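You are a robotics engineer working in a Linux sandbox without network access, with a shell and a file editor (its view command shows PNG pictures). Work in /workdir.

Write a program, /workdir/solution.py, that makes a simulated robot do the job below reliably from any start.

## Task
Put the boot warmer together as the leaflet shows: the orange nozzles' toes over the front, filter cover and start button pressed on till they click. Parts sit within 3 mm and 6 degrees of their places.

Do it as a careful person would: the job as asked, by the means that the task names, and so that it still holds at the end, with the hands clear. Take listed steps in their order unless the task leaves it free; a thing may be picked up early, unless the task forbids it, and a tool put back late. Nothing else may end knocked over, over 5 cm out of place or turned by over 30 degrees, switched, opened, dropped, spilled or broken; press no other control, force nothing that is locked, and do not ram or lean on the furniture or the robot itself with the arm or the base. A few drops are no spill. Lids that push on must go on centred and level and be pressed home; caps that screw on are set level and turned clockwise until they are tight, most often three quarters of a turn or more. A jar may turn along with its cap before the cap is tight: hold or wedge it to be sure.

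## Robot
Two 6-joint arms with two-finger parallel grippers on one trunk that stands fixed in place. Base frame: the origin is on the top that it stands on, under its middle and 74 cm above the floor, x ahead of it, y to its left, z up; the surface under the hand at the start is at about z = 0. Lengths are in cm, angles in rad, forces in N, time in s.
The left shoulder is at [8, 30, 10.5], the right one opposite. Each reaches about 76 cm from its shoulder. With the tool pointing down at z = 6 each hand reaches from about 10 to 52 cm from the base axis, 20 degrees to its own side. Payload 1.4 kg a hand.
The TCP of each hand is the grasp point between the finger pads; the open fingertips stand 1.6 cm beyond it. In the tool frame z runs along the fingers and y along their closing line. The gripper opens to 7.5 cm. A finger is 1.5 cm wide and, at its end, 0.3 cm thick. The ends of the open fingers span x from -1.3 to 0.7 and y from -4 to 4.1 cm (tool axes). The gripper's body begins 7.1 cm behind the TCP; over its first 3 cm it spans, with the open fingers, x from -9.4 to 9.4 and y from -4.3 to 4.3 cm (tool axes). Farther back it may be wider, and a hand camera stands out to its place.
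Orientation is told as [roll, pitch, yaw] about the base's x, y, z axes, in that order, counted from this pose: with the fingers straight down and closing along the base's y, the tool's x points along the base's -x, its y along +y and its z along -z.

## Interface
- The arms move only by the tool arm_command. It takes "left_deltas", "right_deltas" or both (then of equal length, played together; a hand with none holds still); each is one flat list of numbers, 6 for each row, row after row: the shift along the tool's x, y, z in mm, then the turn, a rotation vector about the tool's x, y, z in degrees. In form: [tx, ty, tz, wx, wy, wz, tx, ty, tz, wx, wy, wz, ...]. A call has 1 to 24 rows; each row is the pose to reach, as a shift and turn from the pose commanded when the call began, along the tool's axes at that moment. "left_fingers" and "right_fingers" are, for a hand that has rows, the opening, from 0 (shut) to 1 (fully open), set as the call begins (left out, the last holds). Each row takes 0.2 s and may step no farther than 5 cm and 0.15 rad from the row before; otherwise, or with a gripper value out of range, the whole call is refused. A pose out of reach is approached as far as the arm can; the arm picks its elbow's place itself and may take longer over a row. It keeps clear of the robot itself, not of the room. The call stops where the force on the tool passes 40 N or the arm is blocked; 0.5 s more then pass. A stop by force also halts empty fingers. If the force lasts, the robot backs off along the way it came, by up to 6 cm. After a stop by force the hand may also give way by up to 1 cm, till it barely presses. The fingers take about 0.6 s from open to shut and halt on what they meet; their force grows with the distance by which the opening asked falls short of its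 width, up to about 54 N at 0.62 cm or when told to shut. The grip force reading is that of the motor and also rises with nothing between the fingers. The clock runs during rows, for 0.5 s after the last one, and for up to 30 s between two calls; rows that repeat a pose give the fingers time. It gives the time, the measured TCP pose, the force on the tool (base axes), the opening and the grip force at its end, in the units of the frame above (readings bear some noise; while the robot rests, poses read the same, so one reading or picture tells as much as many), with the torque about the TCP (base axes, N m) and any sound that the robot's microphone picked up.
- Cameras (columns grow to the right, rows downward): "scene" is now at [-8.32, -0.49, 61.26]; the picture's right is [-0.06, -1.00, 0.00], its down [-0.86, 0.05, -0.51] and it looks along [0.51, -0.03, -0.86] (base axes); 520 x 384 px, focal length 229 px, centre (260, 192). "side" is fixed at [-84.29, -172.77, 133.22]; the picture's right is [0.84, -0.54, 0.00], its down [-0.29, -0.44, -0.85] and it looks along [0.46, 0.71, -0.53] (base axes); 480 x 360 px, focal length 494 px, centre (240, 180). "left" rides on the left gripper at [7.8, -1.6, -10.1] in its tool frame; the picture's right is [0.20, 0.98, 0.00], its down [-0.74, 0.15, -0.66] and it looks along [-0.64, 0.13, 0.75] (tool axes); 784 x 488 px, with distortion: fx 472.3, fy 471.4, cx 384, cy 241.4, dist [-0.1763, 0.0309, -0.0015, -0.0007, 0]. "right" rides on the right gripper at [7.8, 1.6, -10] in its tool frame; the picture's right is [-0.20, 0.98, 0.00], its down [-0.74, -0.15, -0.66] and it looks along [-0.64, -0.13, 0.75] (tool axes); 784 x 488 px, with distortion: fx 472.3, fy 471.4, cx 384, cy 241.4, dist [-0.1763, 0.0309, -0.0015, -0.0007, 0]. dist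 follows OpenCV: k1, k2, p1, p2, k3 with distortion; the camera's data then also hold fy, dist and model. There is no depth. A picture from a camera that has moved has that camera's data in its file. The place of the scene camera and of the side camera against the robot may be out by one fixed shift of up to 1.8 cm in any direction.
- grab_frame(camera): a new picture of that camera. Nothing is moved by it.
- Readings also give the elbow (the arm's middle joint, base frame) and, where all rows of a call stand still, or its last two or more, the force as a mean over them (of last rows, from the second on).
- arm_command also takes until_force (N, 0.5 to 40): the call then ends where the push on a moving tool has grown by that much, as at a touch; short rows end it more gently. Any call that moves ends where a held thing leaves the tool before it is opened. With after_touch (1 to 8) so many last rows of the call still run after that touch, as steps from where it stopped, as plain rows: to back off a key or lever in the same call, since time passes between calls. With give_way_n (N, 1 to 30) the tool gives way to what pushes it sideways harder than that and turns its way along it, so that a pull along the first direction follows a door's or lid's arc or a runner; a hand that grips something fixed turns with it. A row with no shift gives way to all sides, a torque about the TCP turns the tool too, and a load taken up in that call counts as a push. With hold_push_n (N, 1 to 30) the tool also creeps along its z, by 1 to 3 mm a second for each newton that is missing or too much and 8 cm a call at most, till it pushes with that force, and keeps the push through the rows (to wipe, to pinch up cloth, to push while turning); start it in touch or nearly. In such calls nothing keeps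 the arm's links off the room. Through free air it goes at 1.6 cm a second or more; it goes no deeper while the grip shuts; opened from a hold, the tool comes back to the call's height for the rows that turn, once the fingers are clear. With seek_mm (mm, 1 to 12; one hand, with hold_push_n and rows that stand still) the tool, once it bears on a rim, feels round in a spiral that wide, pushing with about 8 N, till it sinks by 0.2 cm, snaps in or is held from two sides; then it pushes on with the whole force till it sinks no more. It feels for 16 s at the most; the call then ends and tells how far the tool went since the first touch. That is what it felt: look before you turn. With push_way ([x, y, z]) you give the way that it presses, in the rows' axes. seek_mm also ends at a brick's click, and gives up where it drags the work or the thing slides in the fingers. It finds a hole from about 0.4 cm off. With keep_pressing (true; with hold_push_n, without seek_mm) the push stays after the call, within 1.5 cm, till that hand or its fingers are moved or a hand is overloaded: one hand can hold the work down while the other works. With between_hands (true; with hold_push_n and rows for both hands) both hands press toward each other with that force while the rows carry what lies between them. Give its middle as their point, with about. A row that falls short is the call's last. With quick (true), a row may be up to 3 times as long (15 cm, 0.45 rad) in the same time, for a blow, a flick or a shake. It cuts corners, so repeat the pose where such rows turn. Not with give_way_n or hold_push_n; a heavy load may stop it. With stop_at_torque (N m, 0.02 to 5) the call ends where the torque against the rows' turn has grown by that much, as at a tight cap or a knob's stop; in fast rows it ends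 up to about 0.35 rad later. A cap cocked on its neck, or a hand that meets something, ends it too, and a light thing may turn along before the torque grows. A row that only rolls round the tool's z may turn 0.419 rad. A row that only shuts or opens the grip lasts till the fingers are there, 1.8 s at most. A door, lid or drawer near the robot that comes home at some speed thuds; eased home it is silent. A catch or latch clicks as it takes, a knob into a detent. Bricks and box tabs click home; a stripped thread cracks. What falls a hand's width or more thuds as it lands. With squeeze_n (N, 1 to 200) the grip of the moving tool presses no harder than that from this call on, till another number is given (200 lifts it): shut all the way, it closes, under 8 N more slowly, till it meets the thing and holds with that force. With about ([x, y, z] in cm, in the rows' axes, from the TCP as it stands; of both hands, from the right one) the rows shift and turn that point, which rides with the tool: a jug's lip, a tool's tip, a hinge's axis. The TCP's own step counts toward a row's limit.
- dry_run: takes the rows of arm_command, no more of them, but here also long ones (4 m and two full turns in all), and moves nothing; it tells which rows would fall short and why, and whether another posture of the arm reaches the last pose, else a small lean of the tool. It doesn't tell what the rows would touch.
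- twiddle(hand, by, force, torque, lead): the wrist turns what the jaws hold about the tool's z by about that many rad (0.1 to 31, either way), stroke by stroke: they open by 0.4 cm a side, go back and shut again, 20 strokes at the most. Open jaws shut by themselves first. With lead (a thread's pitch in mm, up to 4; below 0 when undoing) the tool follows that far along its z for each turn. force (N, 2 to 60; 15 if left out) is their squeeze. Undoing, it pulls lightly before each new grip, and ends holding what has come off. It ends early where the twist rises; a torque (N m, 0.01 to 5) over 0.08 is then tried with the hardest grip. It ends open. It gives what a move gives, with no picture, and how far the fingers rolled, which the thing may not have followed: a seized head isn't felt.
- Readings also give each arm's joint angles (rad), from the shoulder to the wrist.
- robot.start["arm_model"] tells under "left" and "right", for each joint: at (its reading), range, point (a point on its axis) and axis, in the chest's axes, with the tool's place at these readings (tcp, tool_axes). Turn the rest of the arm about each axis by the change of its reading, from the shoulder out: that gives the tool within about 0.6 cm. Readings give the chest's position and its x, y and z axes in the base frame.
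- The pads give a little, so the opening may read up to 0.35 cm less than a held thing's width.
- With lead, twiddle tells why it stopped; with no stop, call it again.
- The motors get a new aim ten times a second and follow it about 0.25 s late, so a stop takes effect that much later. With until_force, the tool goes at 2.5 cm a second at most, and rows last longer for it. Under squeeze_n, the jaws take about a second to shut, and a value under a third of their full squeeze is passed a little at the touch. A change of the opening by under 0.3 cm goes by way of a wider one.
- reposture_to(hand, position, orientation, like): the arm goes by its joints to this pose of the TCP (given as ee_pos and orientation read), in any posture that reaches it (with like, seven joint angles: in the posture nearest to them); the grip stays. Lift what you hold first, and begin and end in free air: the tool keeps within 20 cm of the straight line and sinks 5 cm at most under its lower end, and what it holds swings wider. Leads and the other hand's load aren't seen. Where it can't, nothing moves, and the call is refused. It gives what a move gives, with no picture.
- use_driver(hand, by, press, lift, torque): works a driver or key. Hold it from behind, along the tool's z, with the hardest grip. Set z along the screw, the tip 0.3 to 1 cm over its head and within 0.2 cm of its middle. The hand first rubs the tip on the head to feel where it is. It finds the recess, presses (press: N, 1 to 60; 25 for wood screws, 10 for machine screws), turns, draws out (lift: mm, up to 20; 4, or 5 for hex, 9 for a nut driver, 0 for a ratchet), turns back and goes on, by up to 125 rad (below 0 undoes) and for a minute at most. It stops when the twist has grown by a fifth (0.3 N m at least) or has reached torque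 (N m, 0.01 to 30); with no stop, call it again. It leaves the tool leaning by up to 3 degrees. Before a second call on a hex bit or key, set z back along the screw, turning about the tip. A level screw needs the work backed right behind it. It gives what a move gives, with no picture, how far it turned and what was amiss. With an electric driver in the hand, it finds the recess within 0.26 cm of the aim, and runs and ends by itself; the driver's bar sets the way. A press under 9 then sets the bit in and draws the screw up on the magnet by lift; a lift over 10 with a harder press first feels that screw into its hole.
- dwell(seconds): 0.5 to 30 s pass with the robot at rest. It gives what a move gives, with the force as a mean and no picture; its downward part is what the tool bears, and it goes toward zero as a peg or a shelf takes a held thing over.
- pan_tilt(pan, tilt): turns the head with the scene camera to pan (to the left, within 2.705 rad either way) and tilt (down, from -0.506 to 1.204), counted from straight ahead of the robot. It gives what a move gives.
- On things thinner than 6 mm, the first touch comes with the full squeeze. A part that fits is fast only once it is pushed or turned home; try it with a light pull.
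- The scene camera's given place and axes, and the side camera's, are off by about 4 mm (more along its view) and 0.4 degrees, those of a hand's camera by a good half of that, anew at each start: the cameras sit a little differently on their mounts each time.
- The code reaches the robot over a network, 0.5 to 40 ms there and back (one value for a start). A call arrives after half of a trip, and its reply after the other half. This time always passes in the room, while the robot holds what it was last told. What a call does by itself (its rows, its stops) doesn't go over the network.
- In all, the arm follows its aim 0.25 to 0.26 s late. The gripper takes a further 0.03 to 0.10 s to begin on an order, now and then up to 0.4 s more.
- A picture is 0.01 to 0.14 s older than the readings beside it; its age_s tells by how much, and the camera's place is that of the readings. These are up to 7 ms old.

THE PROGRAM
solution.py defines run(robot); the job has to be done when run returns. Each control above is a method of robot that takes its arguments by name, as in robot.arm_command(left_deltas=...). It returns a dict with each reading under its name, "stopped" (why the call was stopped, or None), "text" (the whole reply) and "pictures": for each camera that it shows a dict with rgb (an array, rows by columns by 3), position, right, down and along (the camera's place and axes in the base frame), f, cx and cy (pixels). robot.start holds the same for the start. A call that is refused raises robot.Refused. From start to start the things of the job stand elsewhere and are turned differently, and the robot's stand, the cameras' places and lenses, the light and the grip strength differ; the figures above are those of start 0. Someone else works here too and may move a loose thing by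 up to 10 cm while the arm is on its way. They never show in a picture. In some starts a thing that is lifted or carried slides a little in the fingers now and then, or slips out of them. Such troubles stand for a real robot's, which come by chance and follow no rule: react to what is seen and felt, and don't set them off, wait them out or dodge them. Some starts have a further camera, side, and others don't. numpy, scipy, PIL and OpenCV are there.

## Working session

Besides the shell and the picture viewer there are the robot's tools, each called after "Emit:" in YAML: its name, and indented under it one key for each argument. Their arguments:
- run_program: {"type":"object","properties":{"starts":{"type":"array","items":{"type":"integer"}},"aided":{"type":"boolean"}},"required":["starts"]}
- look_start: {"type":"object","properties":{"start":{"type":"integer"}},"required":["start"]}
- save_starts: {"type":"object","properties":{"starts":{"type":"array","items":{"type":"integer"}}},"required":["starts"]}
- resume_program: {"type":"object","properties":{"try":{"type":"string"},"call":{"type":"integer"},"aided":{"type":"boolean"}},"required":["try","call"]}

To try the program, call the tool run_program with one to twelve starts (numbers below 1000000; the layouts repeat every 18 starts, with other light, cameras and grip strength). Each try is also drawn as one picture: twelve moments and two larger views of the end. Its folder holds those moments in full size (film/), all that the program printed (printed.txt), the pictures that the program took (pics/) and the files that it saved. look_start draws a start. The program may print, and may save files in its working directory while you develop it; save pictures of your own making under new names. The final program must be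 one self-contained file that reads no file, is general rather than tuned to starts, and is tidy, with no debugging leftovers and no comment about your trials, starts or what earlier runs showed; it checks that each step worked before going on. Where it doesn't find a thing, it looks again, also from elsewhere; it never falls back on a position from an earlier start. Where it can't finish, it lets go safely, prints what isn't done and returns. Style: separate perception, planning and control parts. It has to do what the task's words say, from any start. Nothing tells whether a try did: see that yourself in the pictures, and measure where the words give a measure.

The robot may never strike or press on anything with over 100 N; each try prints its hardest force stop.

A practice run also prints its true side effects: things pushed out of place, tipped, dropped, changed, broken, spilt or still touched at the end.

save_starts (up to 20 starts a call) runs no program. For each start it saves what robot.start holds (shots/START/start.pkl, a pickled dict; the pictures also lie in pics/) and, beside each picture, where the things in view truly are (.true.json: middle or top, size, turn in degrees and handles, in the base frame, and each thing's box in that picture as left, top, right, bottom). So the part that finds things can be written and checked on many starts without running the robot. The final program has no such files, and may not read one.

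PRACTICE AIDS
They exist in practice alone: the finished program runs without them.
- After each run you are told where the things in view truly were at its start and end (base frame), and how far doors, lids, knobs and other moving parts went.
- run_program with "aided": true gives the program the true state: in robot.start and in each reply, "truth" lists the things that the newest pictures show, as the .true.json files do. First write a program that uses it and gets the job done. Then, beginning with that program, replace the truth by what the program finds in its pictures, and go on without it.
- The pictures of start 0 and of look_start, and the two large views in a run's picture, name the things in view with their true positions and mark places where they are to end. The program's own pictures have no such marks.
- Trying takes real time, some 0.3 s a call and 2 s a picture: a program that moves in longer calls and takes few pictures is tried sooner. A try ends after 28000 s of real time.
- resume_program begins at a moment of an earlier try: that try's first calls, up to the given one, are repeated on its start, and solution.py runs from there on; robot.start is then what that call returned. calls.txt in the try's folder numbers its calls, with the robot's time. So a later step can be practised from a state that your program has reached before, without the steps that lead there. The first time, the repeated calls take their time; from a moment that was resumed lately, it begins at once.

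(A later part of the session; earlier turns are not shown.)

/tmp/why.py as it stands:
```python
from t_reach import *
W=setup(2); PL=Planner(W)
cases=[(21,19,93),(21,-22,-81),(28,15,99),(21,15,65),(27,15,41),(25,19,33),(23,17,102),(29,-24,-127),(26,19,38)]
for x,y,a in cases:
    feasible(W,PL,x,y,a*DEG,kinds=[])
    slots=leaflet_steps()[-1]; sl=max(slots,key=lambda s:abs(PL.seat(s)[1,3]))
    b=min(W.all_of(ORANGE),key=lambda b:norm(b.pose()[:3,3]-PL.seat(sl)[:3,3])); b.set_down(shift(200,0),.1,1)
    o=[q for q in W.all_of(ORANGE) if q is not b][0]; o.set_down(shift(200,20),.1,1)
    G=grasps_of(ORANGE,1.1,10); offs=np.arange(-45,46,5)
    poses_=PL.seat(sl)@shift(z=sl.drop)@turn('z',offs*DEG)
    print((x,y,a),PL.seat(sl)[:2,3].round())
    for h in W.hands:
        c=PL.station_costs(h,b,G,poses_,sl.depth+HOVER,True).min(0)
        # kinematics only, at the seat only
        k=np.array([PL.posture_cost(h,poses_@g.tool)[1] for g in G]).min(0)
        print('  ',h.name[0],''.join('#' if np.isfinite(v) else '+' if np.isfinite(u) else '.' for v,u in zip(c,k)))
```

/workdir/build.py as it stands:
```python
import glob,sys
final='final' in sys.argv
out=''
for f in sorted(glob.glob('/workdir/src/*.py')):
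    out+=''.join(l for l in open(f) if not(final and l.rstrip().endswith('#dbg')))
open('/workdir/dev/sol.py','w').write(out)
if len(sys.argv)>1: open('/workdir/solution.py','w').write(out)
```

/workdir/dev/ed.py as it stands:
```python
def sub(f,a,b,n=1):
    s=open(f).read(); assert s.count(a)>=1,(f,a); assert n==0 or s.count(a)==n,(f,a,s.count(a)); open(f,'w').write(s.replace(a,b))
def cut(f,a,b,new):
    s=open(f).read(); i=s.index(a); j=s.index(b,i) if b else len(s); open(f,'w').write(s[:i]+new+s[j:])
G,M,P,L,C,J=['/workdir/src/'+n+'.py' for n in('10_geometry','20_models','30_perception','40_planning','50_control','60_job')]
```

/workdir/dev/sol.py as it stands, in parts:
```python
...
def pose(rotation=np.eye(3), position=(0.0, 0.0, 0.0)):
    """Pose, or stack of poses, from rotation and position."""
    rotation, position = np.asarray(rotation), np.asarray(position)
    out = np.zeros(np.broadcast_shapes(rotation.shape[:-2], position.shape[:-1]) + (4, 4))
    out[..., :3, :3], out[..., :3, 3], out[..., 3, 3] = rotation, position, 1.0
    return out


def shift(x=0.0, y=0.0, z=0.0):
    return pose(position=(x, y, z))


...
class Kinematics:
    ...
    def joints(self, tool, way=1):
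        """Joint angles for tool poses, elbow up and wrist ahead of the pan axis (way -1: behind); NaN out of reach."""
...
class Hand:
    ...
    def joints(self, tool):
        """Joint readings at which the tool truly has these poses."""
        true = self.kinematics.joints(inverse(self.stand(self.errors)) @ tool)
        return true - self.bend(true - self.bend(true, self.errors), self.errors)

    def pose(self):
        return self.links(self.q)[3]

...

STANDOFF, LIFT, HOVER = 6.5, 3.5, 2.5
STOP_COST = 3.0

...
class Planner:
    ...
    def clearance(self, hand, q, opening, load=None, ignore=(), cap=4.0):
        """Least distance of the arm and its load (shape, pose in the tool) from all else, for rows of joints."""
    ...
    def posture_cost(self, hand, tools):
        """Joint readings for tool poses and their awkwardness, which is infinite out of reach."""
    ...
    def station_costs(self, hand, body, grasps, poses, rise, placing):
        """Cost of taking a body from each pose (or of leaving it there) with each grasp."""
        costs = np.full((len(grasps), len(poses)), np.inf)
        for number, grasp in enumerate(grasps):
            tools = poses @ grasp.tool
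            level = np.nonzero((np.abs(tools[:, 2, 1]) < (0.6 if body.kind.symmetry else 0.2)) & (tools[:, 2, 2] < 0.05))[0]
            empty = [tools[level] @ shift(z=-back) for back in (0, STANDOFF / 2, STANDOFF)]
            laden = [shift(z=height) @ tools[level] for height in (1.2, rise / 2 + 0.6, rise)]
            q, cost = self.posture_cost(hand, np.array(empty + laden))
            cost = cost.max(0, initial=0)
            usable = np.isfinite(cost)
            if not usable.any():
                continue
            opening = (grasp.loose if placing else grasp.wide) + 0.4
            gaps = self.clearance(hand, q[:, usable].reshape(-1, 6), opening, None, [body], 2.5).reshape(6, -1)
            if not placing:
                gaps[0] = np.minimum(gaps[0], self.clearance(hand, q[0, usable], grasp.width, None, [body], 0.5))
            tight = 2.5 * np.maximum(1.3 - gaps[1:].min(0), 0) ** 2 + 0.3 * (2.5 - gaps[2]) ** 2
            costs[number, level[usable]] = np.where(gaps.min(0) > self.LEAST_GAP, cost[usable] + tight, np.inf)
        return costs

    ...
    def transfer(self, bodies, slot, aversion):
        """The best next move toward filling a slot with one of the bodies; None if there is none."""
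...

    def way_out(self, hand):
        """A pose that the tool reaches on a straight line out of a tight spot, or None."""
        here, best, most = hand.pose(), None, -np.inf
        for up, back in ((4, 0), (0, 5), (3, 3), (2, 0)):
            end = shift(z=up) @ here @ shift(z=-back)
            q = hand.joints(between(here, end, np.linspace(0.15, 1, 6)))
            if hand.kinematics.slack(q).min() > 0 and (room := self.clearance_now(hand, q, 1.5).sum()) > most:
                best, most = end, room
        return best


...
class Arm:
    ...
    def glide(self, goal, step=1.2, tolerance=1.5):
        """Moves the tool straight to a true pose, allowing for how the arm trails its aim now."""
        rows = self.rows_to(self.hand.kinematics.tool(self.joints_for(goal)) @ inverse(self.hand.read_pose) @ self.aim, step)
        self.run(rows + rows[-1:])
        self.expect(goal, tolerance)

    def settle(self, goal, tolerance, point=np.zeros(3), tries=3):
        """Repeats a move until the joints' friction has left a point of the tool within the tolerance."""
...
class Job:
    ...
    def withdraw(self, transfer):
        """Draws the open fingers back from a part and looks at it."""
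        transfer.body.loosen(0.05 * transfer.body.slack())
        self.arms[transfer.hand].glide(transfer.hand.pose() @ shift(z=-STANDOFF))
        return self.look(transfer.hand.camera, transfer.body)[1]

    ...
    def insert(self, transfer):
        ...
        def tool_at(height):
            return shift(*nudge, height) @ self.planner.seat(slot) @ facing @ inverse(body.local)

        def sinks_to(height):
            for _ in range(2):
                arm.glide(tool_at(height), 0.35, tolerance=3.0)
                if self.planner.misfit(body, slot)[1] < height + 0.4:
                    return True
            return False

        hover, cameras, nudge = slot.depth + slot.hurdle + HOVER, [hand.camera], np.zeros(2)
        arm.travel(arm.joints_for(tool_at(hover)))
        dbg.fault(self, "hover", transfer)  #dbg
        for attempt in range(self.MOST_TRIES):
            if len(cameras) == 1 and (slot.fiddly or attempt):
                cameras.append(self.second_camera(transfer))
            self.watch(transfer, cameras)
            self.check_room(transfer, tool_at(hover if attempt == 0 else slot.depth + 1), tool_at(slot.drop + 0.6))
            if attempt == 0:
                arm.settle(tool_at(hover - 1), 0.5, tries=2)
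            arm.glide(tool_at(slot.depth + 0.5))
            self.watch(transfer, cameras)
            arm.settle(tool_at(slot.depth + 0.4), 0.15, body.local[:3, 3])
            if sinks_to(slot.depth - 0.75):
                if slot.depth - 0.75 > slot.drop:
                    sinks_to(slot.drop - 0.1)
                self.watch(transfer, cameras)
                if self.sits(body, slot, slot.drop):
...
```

```bash
cd /workdir/dev && python3 - <<'EOF'
from ed import *
sub(L,'STANDOFF, LIFT, HOVER = 6.5, 3.5, 2.5\n','STANDOFF, LIFT, HOVER, LOW_HOVER = 6.5, 3.5, 2.5, 1.1\n')
sub(L,'''        """Cost of taking a body from each pose (or of leaving it there) with each grasp."""
''','''        """Cost of taking a body from each pose (or of leaving it there) with each grasp.

        To leave it there, a cramped arm may come in low and go away upward.
        """
''')
sub(L,'''            q, cost = self.posture_cost(hand, np.array(empty + laden))
            cost = cost.max(0, initial=0)
''','''            q, cost = self.posture_cost(hand, np.array(empty + laden))
            if placing:
                low_q, low_cost = self.posture_cost(hand, shift(z=rise - HOVER + LOW_HOVER) @ tools[level])
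                cramped = np.isinf(cost) & np.isfinite(cost[0])
                q, cost = np.where(cramped[..., None], low_q, q), np.where(cramped, low_cost + STOP_COST + 1, cost)
            cost = cost.max(0, initial=0)
''')
sub(L,'''    def way_out(self, hand):''','''    def within_reach(self, hand, tool):
        return np.isfinite(self.posture_cost(hand, tool[None])[1][0])

    def retreat(self, hand, body):
        """Where open fingers go to leave a body: straight back, or up if there is no room for that."""
        for tool in (hand.pose() @ shift(z=-STANDOFF), shift(z=LIFT) @ hand.pose()):
            if self.within_reach(hand, tool) and self.clearance(hand, hand.joints(tool[None]), hand.opening, None, [body])[0] > 0:
                return tool
        return shift(z=HOVER) @ hand.pose()

    def way_out(self, hand):''')
sub(J,'''        self.arms[transfer.hand].glide(transfer.hand.pose() @ shift(z=-STANDOFF))
''','''        self.arms[transfer.hand].glide(self.planner.retreat(transfer.hand, transfer.body))
''')
sub(J,'''        hover, cameras, nudge = slot.depth + slot.hurdle + HOVER, [hand.camera], np.zeros(2)
''','''        brim, cameras, nudge = slot.depth + slot.hurdle, [hand.camera], np.zeros(2)
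        hover = brim + (HOVER if self.planner.within_reach(hand, tool_at(brim + HOVER)) else LOW_HOVER)
''')
sub(J,'arm.settle(tool_at(hover - 1), 0.5, tries=2)','arm.settle(tool_at(min(hover, brim + 1.5)), 0.5, tries=2)')
EOF
cd .. && python3 build.py && cd dev && PYTHONPATH=.:$PYTHONPATH python3 /tmp/why.py
```

```text
(21, 19, 93) [16. 30.]
   l ...................
   r ######+++++++######
(21, -22, -81) [ 27. -32.]
   l +++++++++++++++++++
   r ##############+.###
(28, 15, 99) [22. 25.]
   l ########+#+.....+##
   r #########++++######
(21, 15, 65) [22. 27.]
   l ......+++##++##+++.
   r ###################
(27, 15, 41) [32. 25.]
   l ###################
   r #########++++######
(25, 19, 33) [32. 28.]
   l ###################
   r #########++++######
(23, 17, 102) [17. 27.]
   l ...................
   r #########++++######
(29, -24, -127) [ 26. -35.]
   l +++++++++++++++++++
   r ####+.+############
(26, 19, 38) [32. 29.]
   l ###################
   r ########+++++######
```

```bash
cd /workdir && ls dev | head -50 && python3 build.py dev && wc -l solution.py && cd dev && timeout 500 python3 t_plan.py 0 1 2 2>&1 | tail -30
```

```text
__pycache__
ba0.py
ba1.pkl
ba1.py
ba2.py
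ba2_1.0.pkl
ba2_1.6.pkl
ba2_2.2.pkl
c0.pkl
c1.pkl
cal0.py
cal1.py
cams0.pkl
cand.pkl
cand_030.py
ck.py
col.py
dbg.py
ed.py
ex.py
fallback_017.py
faults.json.bak
fba.py
fing.py
fitdim.py
kin.py
leaf.py
lg.py
mont.py
o1.6.txt
o1.txt
o2.2.txt
p0.txt
p1.txt
rd.py
rect.py
scenecams.pkl
seg.sh
sm.py
sol.py
src_ctx6
t_a.py
t_air.py
t_alias.py
t_b.py
t_base.py
t_bias.py
t_btn.py
t_cand.py
t_col.py
2560 solution.py
0 48s(10) dri:r20/0.3 ced:r20/0.0 air:r20/0.0 fil:r20/0.2 sta:l10/0.3 gre:r20/0.0 gre:r20/0.0 gre:r20/0.2 gre:l30/0.2 tea:r20/0.2 tea:r40/0.2 bla:r30/0.5 bla:l40/0.5 ora:r45/5.1 ora>T:r0/4.2 ora:r40/0.9
1 60s(12) dri:l10/0.2 air:l20/0.0 ced:l25/2.2 fil>T:r10/3.0 fil:l10/0.0 sta:l10/0.0 gre:l20/0.0 gre:l20/0.0 gre:l20/0.0 gre:r30/0.2 tea:l30/0.1 tea:l20/0.1 bla:l30/0.2 bla:r40/0.5 ora:l35/5.8 ora>T:r0/4.4 ora:l40/0.9
2 55s(11) dri:r10/0.2 air:r20/0.0 ced:r10/0.0 fil:r20/0.2 sta:l10/0.0 gre:r20/0.0 gre:l20/0.0 gre:l30/0.1 gre:l20/0.1 tea:r30/0.1 tea:l20/0.2 bla:l30/0.1 bla:r30/0.1 ora:l40/1.4 ora>T:r10/4.4 ora:r50/1.1
```

```bash
cd /workdir && cat src/40_planning.py
```

```text
# ======================================================================================
# Planning
# ======================================================================================

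STANDOFF, LIFT, HOVER, LOW_HOVER = 6.5, 3.5, 2.5, 1.1
STOP_COST = 3.0


@dataclass
class Grasp:
    """A grip with one anchor and one tilt of the hand."""
    tool: np.ndarray  # the tool's pose in the thing's frame
    width: float
    wide: float       # opening with which to reach round the thing
    cost: float
    spare: bool

    @property
    def loose(self):
        """Opening with which to let go of the thing."""
        return min(self.wide, self.width + 1.3)


def grasps_of(kind, room, step=10, fallen=False, spares=False):
    """The grasps, at tilts that many degrees apart, in which the thing stays clear of the gripper's body.

    What has fallen over may also be taken from its underside.
    """
    def cost(grip, anchor, tilt):
        off_middle = norm(np.subtract(anchor, (grip.anchors or kind.grips[0].anchors)[0]) * (0.6, 0.6, 0.25))
        return off_middle + min(0.8 * ((tilt - 12) * DEG) ** 2, 2) + 0.5 * (2.2 - min(room, FULL_OPENING - grip.width))

    tilts = range(-180, 180, step) if fallen else range(-90, 91, step)
    grasps = [Grasp(shift(*anchor) @ hand_pose(grip.azimuth, tilt * DEG) @ shift(z=-grip.depth), grip.width,
                    min(FULL_OPENING, grip.width + room), cost(grip, anchor, tilt), anchor in grip.spares)
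              for grip in kind.grips for anchor in grip.anchors + grip.spares * spares for tilt in tilts]
    balls = LINK_BALLS[3]
    return [grasp for grasp in grasps if (kind.shape.distance(carry(grasp.tool, balls[:, :3])) - balls[:, 3]).min() > 0.3]


@dataclass
class Transfer:
    """One move of a part, to its slot or, where it needs another grasp first, to a pose on the table."""
    hand: Hand
    body: Body
    grasp: Grasp
    facing: np.ndarray  # the equivalent of the body's pose to which the grasp applies
    goal: np.ndarray
    slot: Slot
    cost: float

    def pick_pose(self):
        return self.body.pose() @ self.facing @ self.grasp.tool


class Planner:
    """Clearances, free paths, viewpoints and grasps, for the world as it is estimated."""

    LEAST_GAP, LEAST_SLACK = 0.15, 0.07
    GRASP_SETS = (2.2, 10), (1.1, 5)  # room round the part and step of the tilts: first the easy, then the narrow grasps
    JOINT_REACH = np.array([40.0, 40.0, 35.0, 22.0, 17.0, 10.0])

    def __init__(self, world):
        self.world = world
        self.random = np.random.default_rng(0)
        self.imagined = []  # obstacles that are not there yet
        self.floor = 0.0    # raised while things may stand about unseen

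    def seat(self, slot):
        return self.world.base.pose() @ slot.seat

    def misfit(self, body, slot):
        """How far a body is from sitting in a slot: aside, above its seat, and turned or leaning."""
        seats = self.seat(slot) @ (slot.kind.turns() if slot.kind.symmetry else np.eye(4)[None])
        errors = inverse(seats) @ body.pose()
        angle = norm(to_twist(errors)[:, 3:]).min() if slot.kind.symmetry else lean_of(errors[0])
        return norm(errors[0, :2, 3]), errors[0, 2, 3], angle

    def gaps(self, centres, radii, obstacles, cap):
        """Least distance of each row of balls from the obstacles, given as (shape, pose)."""
        least = np.full(len(centres), cap)
        middles = centres.mean(1)
        reaches = (norm(centres - middles[:, None]) + radii).max(1)
        for shape, placed in obstacles:
            back = inverse(placed)
            rows = np.nonzero(shape.box_distance(carry(back, middles)) - reaches < least)[0]
            if len(rows):
                local = carry(back, centres[rows])
                distance = shape.box_distance(local) - radii
                close = distance < least[rows, None]
                distance[close] = shape.distance(local[close]) - np.broadcast_to(radii, close.shape)[close]
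                least[rows] = np.minimum(least[rows], distance.min(1))
        return least

    def clearance(self, hand, q, opening, load=None, ignore=(), cap=4.0):
        """Least distance of the arm and its load (shape, pose in the tool) from all else, for rows of joints."""
        bodies = [body for body in self.world.bodies if body.parent is not hand and body not in ignore]
        obstacles = [(body.shape, body.pose()) for body in bodies] + self.imagined
        tool = hand.links(q)[3]
        centres, radii = hand.balls(q)
        fingers = np.vstack([np.vstack([skin, FINGER_TIP]) + (0, side * opening / 2, 0) for side, skin in FINGER_SKINS.items()])
        points = fingers if load is None else np.vstack([fingers, carry(load[1], load[0].skin)])
        points = carry(tool, points)
        upper, fore, wrist = np.cumsum([len(balls) for balls in LINK_BALLS[:3]])
        least = np.minimum((centres[..., 2] - radii)[:, upper:].min(1), points[..., 2].min(1)) - self.floor
        shoulder = len(SHOULDER_BALLS)  # it hardly strays, so a gap there counts threefold
        least = np.minimum.reduce([least, 3 * self.gaps(centres[:, :shoulder], radii[:shoulder], obstacles, cap / 3),
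                                   self.gaps(centres[:, shoulder:fore], radii[shoulder:fore], obstacles, cap),
                                   self.gaps(centres[:, fore:], radii[fore:], obstacles, cap),
                                   self.gaps(points, 0.0, obstacles, cap)])
        for leaflet in self.world.all_of(LEAFLET):
            wall = leaflet.shape.high[0] - 2
            least = np.minimum(least, wall - carry(inverse(leaflet.pose()), centres)[..., 0].max(1) - 2)
        ends = np.concatenate([centres[:, wrist:], points[:, ::5]], 1)
        end_radii = np.r_[radii[wrist:], np.zeros(ends.shape[1] - len(radii[wrist:]))]
        own = norm(ends[:, :, None] - centres[:, None, :upper]) - np.maximum(end_radii, 1.0)[:, None] - radii[:upper]
        other = self.world.other(hand)
        moving = np.vstack([np.column_stack(other.balls(other.q)), np.column_stack(other.fist(other.q))]) + (0, 0, 0, 1.2)
        foreign = np.vstack([POLE_BALLS, other.column(), moving])
        return np.minimum.reduce([least, own.min((1, 2)), self.ball_gap(ends, end_radii, self.feet()),
                                  self.ball_gap(centres, radii, foreign) - 1.0, self.ball_gap(ends, end_radii, foreign) - 0.3,
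                                  self.ball_gap(*hand.fist(q), moving) - 1.0])

    def feet(self):
        return np.vstack([POLE_BALLS[:1]] + [hand.foot() for hand in self.world.hands])

    @staticmethod
    def ball_gap(centres, radii, balls):
        distance = cdist(centres.reshape(-1, 3), balls[:, :3]) - balls[:, 3]
        return (distance.min(1).reshape(centres.shape[:2]) - radii).min(1)

    def clearance_now(self, hand, q, cap=4.0):
        """Clearance with the present opening and load."""
        load = (hand.held.shape, hand.held.local) if hand.held else None
        return self.clearance(hand, q, hand.opening, load, cap=cap)

    def segment(self, start, end, step=1.2):
        count = int(np.ceil(norm((end - start) * self.JOINT_REACH) / step)) + 1
        return np.linspace(start, end, max(count, 2))

    def path(self, hand, goal):
        """Corners of a free path in joint space, or None; near its ends it may be as tight as they are."""
        ends = np.array([hand.q, goal])
        room, slack = self.clearance_now(hand, ends), min(0.05, hand.kinematics.slack(ends).min() - 0.02)
        if room[1] < 0:
            return None

        def passes(q, margin):
            away = norm((q[:, None] - ends) * self.JOINT_REACH)
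            needed = np.minimum(margin, (room - 0.15 - 0.1 * np.abs(room) + 0.08 * away).min(1))
            return (self.clearance_now(hand, q, margin + 0.1) >= needed) & (hand.kinematics.slack(q) > slack)

        for margin, tries in ((3.5, 120), (2.2, 300), (1.2, 900)):
            paths = []
            while len(paths) < 3 and (corners := self.connect(hand, ends, lambda q: passes(q, margin), tries)):
                paths.append(self.shorten(corners, lambda q: passes(q, margin)))
                if self.length(paths[-1]) < 1.4 * self.length(ends) + 15:
                    break
            if paths:
                return min(paths, key=self.length)
        return None

    def length(self, corners):
        return norm(np.diff(corners, axis=0) * self.JOINT_REACH).sum()

    def connect(self, hand, ends, passes, tries):
        """Grows a random tree from either end until the two meet."""
        trees = [([end], [None]) for end in ends]

        def grow(tree, target):
            nodes, parents = tree
            nearest = int(np.argmin(norm((np.array(nodes) - target) * self.JOINT_REACH)))
            steps = self.segment(nodes[nearest], target)[1:]
            reached = 0
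            for chunk in np.split(steps, [4, 20]):
                free = passes(chunk) if len(chunk) else np.ones(0, bool)
                reached += int(np.cumprod(free).sum())
                if not free.all():
                    break
            for index in sorted({reached // 2, reached} - {0}):
                nodes.append(steps[index - 1])
                parents.append(nearest)
            return reached == len(steps)

        def branch(tree):
            nodes, parents = tree
            chain = [len(nodes) - 1]
            while parents[chain[-1]] is not None:
                chain.append(parents[chain[-1]])
            return [nodes[index] for index in chain]

        for number in range(tries):
            if grow(trees[number % 2], trees[1 - number % 2][0][-1]):
                return branch(trees[0])[::-1] + branch(trees[1])[1:]
            nodes = trees[number % 2][0]
            grow(trees[number % 2], self.sample(hand, nodes[self.random.integers(len(nodes))]))
        return None

    def sample(self, hand, near):
        """Random joint angles, mostly with the tool raised from where it is at the given ones."""
        kinematics = hand.kinematics
        rise = self.random.normal((0, 0, 7), (3, 3, 4))
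        q = kinematics.joints(shift(*rise) @ kinematics.tool(near) @ from_twist(np.r_[0, 0, 0, self.random.normal(0, 0.12, 3)]))
        if self.random.random() < 0.4 or np.isnan(q).any():
            q = near + self.random.normal((0, -0.25, 0, -0.1, 0, 0), 0.35)
        low = np.maximum(kinematics.low + self.LEAST_SLACK, [-np.inf, -0.8, 0.6, -np.inf, -np.inf, -np.inf])
        return np.clip(q, low, kinematics.high - self.LEAST_SLACK)

    def shorten(self, corners, passes):
        corners = list(corners)
        for number in range(24):
            if len(corners) == 2:
                break
            legs = len(corners) - 1
            first, last = (0, legs - 1) if number == 0 else np.sort(self.random.choice(legs, 2, replace=False))
            a, b = self.random.random(2) * (number % 2)
            start = corners[first] + a * (corners[first + 1] - corners[first])
            end = corners[last + 1] + b * (corners[last] - corners[last + 1])
            if passes(self.segment(start, end)).all():
                corners[first + 1:last + 1] = [start, end] if number % 2 else []
        return corners

    def posture_cost(self, hand, tools):
        """Joint readings for tool poses and their awkwardness, which is infinite out of reach."""
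        q = hand.joints(tools)
        slack = np.minimum(hand.kinematics.slack(q), hand.kinematics.slack(q + hand.bend(q, hand.errors)) + 0.03)
        cost = 12 * np.maximum(0.25 - slack, 0) ** 2 + 0.5 * (q[..., 4] - np.pi / 2) ** 2 + 0.1 * q[..., 5] ** 2
        cost += 1.5 * np.maximum(1.1 - q[..., 2], 0) ** 2
        for barred in hand.barred:
            cost += 4 * np.exp(-(norm(q - barred) / 0.2) ** 2)
        return q, np.where((slack > self.LEAST_SLACK) & (q[..., 1] > -0.9), cost, np.inf)

    def views(self, hand, target, distance):
        """Ways for the hand's camera to see a point past the fingers: joints, cost, side, tilt and eye.

        It costs more to see it from another distance or toward the picture's edge; the arm is not to swing behind the robot.
        """
        ahead = np.arctan2(*(target - hand.kinematics.origin)[1::-1])
        sides, tilts, ranges = box(np.arange(-90, 91, 15) * DEG, np.arange(-20, 61, 10) * DEG, (0.8, 1.0, 1.25, 1.6)).T
        ways = box((0, -0.28, 0.28, -0.55, 0.55), (-0.2, -0.38), [1])
        rays = distance * ranges[:, None] * unit(ways)[:, None]
        tools = shift(*target) @ hand_pose(ahead + sides, tilts) @ pose(position=-carry(hand.camera.local, rays))
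        q, cost = self.posture_cost(hand, tools)
        cost += np.maximum(ranges, ranges ** -2) + 3 * norm(ways - ways[0])[:, None]
        cost[np.abs(q[..., 0]) > 1.6] = np.inf
        eyes = (tools @ hand.camera.local)[..., :3, 3]
        return q.reshape(-1, 6), cost.ravel(), np.tile(sides, len(ways)), np.tile(tilts, len(ways)), eyes.reshape(-1, 3)

    def in_sight(self, hand, eye, points, subject):
        """The share of the points that neither the other arm nor a thing, but for the subject, hides."""
        other = self.world.other(hand)
        balls = np.vstack([POLE_BALLS, other.column(), np.column_stack(other.balls(other.q))])
        rays = points - eye
        along = np.clip((balls[:, :3] - eye) @ rays.T / (rays * rays).sum(1), 0, 1)
        shown = (norm(eye + along[..., None] * rays - balls[:, None, :3]) > balls[:, 3:]).all(0)
        for thing in other.fingers() + [body for body in self.world.bodies if body is not subject]:
            back = inverse(thing.pose())
            shown &= ~thing.shape.hides(carry(back, eye), carry(back, points))
        return shown.mean()

    def best_view(self, hand, q, cost, eyes, points, subject, margin):
        """The cheapest of the views that is free and shows the points, or None."""
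        best, least = None, np.inf
        for index in np.argsort(cost)[:np.isfinite(cost).sum()]:
            if cost[index] >= least:
                break
            if self.clearance_now(hand, q[index, None], margin + 1)[0] > margin:
                shown = self.in_sight(hand, eyes[index], points, subject)
                if shown > 0.3 and cost[index] + 4 * (1 - shown) < least:
                    best, least = q[index], cost[index] + 4 * (1 - shown)
        return best

    def viewpoint(self, hand, target, distance, subject=None, side=0.0, tilt=25 * DEG, margin=4.0):
        """Joints at which the hand's camera sees a point; side and tilt are wishes."""
        q, cost, sides, tilts, eyes = self.views(hand, target, distance)
        cost += (sides - side) ** 2 + (tilts - tilt) ** 2
        return self.best_view(hand, q, cost, eyes, target + ring(1.5, 0, corners=6), subject, margin)

    def cross_view(self, hand, body):
        """Joints at which the hand's camera sees a body from above, across the line of sight of the other hand's."""
        target = body.pose()[:3, 3]
        q, cost, _, _, eyes = self.views(hand, target, 26)
        sight = unit(target - self.world.other(hand).camera.pose()[:3, 3])
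        rays = unit(target - eyes)
        cost = 0.4 * cost + 2 * (rays @ sight) ** 2 + 8 * (rays[:, 2] + 0.55) ** 2
        return self.best_view(hand, q, cost, eyes, carry(body.pose(), body.shape.skin), body, 3.0)

    @staticmethod
    def nudge(hand, body, retry):
        """How far to aim beside a slot at each retry: first along the line of sight, which is judged worst."""
        x, y = 0.15 * unit((body.middle() - hand.camera.pose()[:3, 3])[:2])
        return np.array([(0, 0), (x, y), (-x, -y), (-y, x), (y, -x)][retry % 5])

    def station_costs(self, hand, body, grasps, poses, rise, placing):
        """Cost of taking a body from each pose (or of leaving it there) with each grasp.

        To leave it there, a cramped arm may come in low and go away upward.
        """
        costs = np.full((len(grasps), len(poses)), np.inf)
        for number, grasp in enumerate(grasps):
            tools = poses @ grasp.tool
            level = np.nonzero((np.abs(tools[:, 2, 1]) < (0.6 if body.kind.symmetry else 0.2)) & (tools[:, 2, 2] < 0.05))[0]
            empty = [tools[level] @ shift(z=-back) for back in (0, STANDOFF / 2, STANDOFF)]
            laden = [shift(z=height) @ tools[level] for height in (1.2, rise / 2 + 0.6, rise)]
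            q, cost = self.posture_cost(hand, np.array(empty + laden))
            if placing:
                low_q, low_cost = self.posture_cost(hand, shift(z=rise - HOVER + LOW_HOVER) @ tools[level])
                cramped = np.isinf(cost) & np.isfinite(cost[0])
                q, cost = np.where(cramped[..., None], low_q, q), np.where(cramped, low_cost + STOP_COST + 1, cost)
            cost = cost.max(0, initial=0)
            usable = np.isfinite(cost)
            if not usable.any():
                continue
            opening = (grasp.loose if placing else grasp.wide) + 0.4
            gaps = self.clearance(hand, q[:, usable].reshape(-1, 6), opening, None, [body], 2.5).reshape(6, -1)
            if not placing:
                gaps[0] = np.minimum(gaps[0], self.clearance(hand, q[0, usable], grasp.width, None, [body], 0.5))
            tight = 2.5 * np.maximum(1.3 - gaps[1:].min(0), 0) ** 2 + 0.3 * (2.5 - gaps[2]) ** 2
            costs[number, level[usable]] = np.where(gaps.min(0) > self.LEAST_GAP, cost[usable] + tight, np.inf)
        return costs

    def slot_costs(self, body, grasps, slot):
        """Poses in which a body fills a slot, and the costs by hand, grasp and pose."""
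        poses, rise = self.seat(slot) @ shift(z=slot.drop) @ slot.kind.turns(), slot.depth + slot.hurdle + HOVER
        return poses, np.array([self.station_costs(hand, body, grasps, poses, rise, True) for hand in self.world.hands])

    def pick_costs(self, body, grasps, placed):
        poses = placed @ body.kind.equivalents()
        return np.array([self.station_costs(hand, body, grasps, poses, LIFT, False) for hand in self.world.hands])

    def hardest_slot(self, slots, bodies):
        """The slot that would be hardest to reach once the others are filled."""
        def cost(slot):
            self.imagined = [(other.kind.shape, self.seat(other)) for other in slots if other is not slot]
            grasps = grasps_of(slot.kind, 2.2, 15)
            costs = self.slot_costs(next(body for body in bodies if body.kind is slot.kind), grasps, slot)[1].min(2)
            self.imagined = []
            return np.minimum(costs.min(1), 20).sum()
        return max(slots, key=cost) if len(slots) > 1 else slots[0]

    def transfer(self, bodies, slot, aversion):
        """The best next move toward filling a slot with one of the bodies; None if there is none."""
        options = []
        for room, step in self.GRASP_SETS:
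            if min((option.cost for option in options), default=np.inf) > 2:
                options += self.direct_moves(bodies, grasps_of(slot.kind, room, step), slot, aversion)
        for room, step in self.GRASP_SETS:
            if min(option.cost for option in options) > 6:
                options += [self.detour(body, room, step, slot, aversion) for body in bodies]
        if min(option.cost for option in options) == np.inf:
            options += self.direct_moves(bodies, grasps_of(slot.kind, 1.1, 10, spares=True), slot, aversion)
        best = min(options, key=lambda option: option.cost)
        return best if np.isfinite(best.cost) else None

    def direct_moves(self, bodies, grasps, slot, aversion):
        goals, place = self.slot_costs(bodies[0], grasps, slot)
        return [self.best_move(body, grasps, place, goals, slot, aversion) for body in bodies]

    def make_room(self, body, aversion):
        """A move that takes the nearest loose part away from a body that is hemmed in, or None."""
        def gap(other):
            return self.gaps(carry(body.pose(), body.shape.skin)[None], 0.0, [(other.shape, other.pose())], 9.0)[0]
        loose = [other for other in self.world.bodies if other.kind.grips and other.parent is None and other is not body]
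        for other in sorted(loose, key=gap):
            if gap(other) < 7:
                move = self.detour(other, 1.4, 10, None, aversion)
                if np.isfinite(move.cost):
                    return move
        return None

    def best_move(self, body, grasps, onward, goals, slot, aversion):
        """The cheapest pick, given the onward costs by hand, grasp and goal."""
        pick = self.pick_costs(body, grasps, body.pose())
        extra = [[grasp.cost + aversion(hand, body, grasp) for grasp in grasps] for hand in self.world.hands]
        total = pick.min(2) + onward.min(2) + extra
        h, g = np.unravel_index(np.argmin(total), total.shape)
        return Transfer(self.world.hands[h], body, grasps[g], body.kind.equivalents()[np.argmin(pick[h, g])],
                        goals[np.argmin(onward[h, g])], slot, total[h, g])

    def elbow_room(self, body, points, cap):
        """Least distance of each row of points from the other things and from the robot's feet."""
        obstacles = [(other.shape, other.pose()) for other in self.world.bodies if other is not body]
        return np.minimum(self.gaps(points, 0.0, obstacles, cap), self.ball_gap(points, 0.0, self.feet()) - 3)

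    def free_spots(self, body):
        """Places on the table with room round them, a few within easy reach of either arm and of both."""
        spots = box(np.arange(12, 48, 1.5), np.arange(-42, 43, 1.5), [1.0])
        room = self.elbow_room(body, spots[:, None], 10.0)
        room = np.where(room > 4.0, room + self.random.normal(0, 0.3, len(room)), -np.inf)
        left, right = (np.abs(norm(spots - hand.kinematics.origin) - 32) for hand in self.world.hands)
        chosen = []
        for stretch in (np.maximum(left, right), left, right) * 2:
            best = np.argmax(room - 0.3 * stretch)
            if np.isfinite(room[best]):
                chosen.append(spots[best] * [1, 1, 0])
                room[norm(spots - chosen[-1]) < 9] = -np.inf
        return chosen

    def stops(self, body, rests):
        """Poses in which a body can be set down in these ways."""
        kind, stops = body.kind, []
        for spot, rest in itertools.product(self.free_spots(body), rests):
            yaws = np.arange(0, 360, 360 if kind.symmetry == 0 and abs(rest[2, 2]) > 0.99 else 30) * DEG
            stops.extend(shift(*spot) @ turn("z", yaws) @ rest)
        return [stop for stop in stops if self.elbow_room(body, carry(stop, kind.shape.skin)[None], 3.0)[0] > 1.5]

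    def detour(self, body, room, step, slot, aversion):
        """The first move of the cheapest way to the slot (if any) that sets the body down for a new grasp."""
        kind, fallen = body.kind, lean_of(body.pose()) > 1.0
        grasps = grasps_of(kind, room, step, fallen, spares=body.parent is not None or room < 2)
        own = np.array([grasp.cost for grasp in grasps])
        stops = self.stops(body, kind.rests() if fallen else kind.rests()[:1])
        if not stops:
            return Transfer(None, body, None, None, None, None, np.inf)
        goals = (np.array(stops)[:, None] @ kind.turns()).reshape(-1, 4, 4)
        costs = np.array([self.station_costs(hand, body, grasps, goals, LIFT, False) for hand in self.world.hands])
        at_stop = costs.reshape(2, len(grasps), len(stops), -1).min(3)
        direct = self.slot_costs(body, grasps, slot)[1].min(2) if slot else np.zeros((2, len(grasps)))
        to_go = direct = np.where([grasp.spare for grasp in grasps], np.inf, direct)
        for _ in range(2):
            from_stop = STOP_COST + (at_stop + (to_go + own)[..., None]).min((0, 1))
            to_go = np.minimum(direct, (at_stop + from_stop).min(2))
        return self.best_move(body, grasps, costs + np.repeat(from_stop, len(kind.turns())), goals, None, aversion)

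    def onward(self, transfer, slots):
        """The best goal for a held part as it now sits in the fingers: one of the slots, else the table."""
        hand, body = transfer.hand, transfer.body
        grasp = replace(transfer.grasp, tool=inverse(body.local))
        options = [(slot, self.seat(slot) @ body.kind.turns()) for slot in slots if slot.kind is body.kind]
        if stops := self.stops(body, body.kind.rests()):
            options.append((None, (np.array(stops)[:, None] @ body.kind.turns()).reshape(-1, 4, 4)))
        moves = []
        for slot, goals in options:
            rise = slot.depth + slot.hurdle + HOVER if slot else LIFT
            costs = self.station_costs(hand, body, [grasp], shift(z=0.7) @ goals, rise, True)[0]
            costs += 0 if slot else 6 + 4 * lean_of(goals)
            moves.append(replace(transfer, grasp=grasp, goal=goals[np.argmin(costs)], slot=slot, cost=costs.min()))
        best = min(moves, key=lambda move: move.cost, default=None)
        return best if best and np.isfinite(best.cost) else None

    def press_pose(self, body, aversion):
        """The hand, and its pose in a part's frame, that presses the middle of its top with shut fingers."""
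        azimuths, tilts, _ = box(np.arange(0, 360, 15) * DEG, np.arange(10, 61, 10) * DEG, [0]).T
        tools = shift(z=body.shape.high[2]) @ hand_pose(azimuths, tilts) @ shift(*-FINGER_TIP[1])
        options = []
        for hand in self.world.hands:
            q, cost = self.posture_cost(hand, np.array([shift(z=height) @ body.pose() @ tools for height in (0, LIFT)]))
            for index in np.nonzero(np.isfinite(cost.max(0)))[0]:
                gap = self.clearance(hand, q[:, index], 0.0, None, [body], 2.0).min()
                reach = norm(hand.kinematics.tool(q[0, index])[:2, 3] - hand.kinematics.origin[:2])
                total = cost[:, index].max() + tilts[index] ** 2 + (2 - gap) ** 2 + reach / 50 + aversion(hand, body, None)
                options += [(total, hand, tools[index])] if gap > self.LEAST_GAP else []
        return min(options, key=lambda option: option[0])[1:] if options else None

    def within_reach(self, hand, tool):
        return np.isfinite(self.posture_cost(hand, tool[None])[1][0])

    def retreat(self, hand, body):
        """Where open fingers go to leave a body: straight back, or up if there is no room for that."""
        for tool in (hand.pose() @ shift(z=-STANDOFF), shift(z=LIFT) @ hand.pose()):
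            if self.within_reach(hand, tool) and self.clearance(hand, hand.joints(tool[None]), hand.opening, None, [body])[0] > 0:
                return tool
        return shift(z=HOVER) @ hand.pose()

    def way_out(self, hand):
        """A pose that the tool reaches on a straight line out of a tight spot, or None."""
        here, best, most = hand.pose(), None, -np.inf
        for up, back in ((4, 0), (0, 5), (3, 3), (2, 0)):
            end = shift(z=up) @ here @ shift(z=-back)
            q = hand.joints(between(here, end, np.linspace(0.15, 1, 6)))
            if hand.kinematics.slack(q).min() > 0 and (room := self.clearance_now(hand, q, 1.5).sum()) > most:
                best, most = end, room
        return best
```

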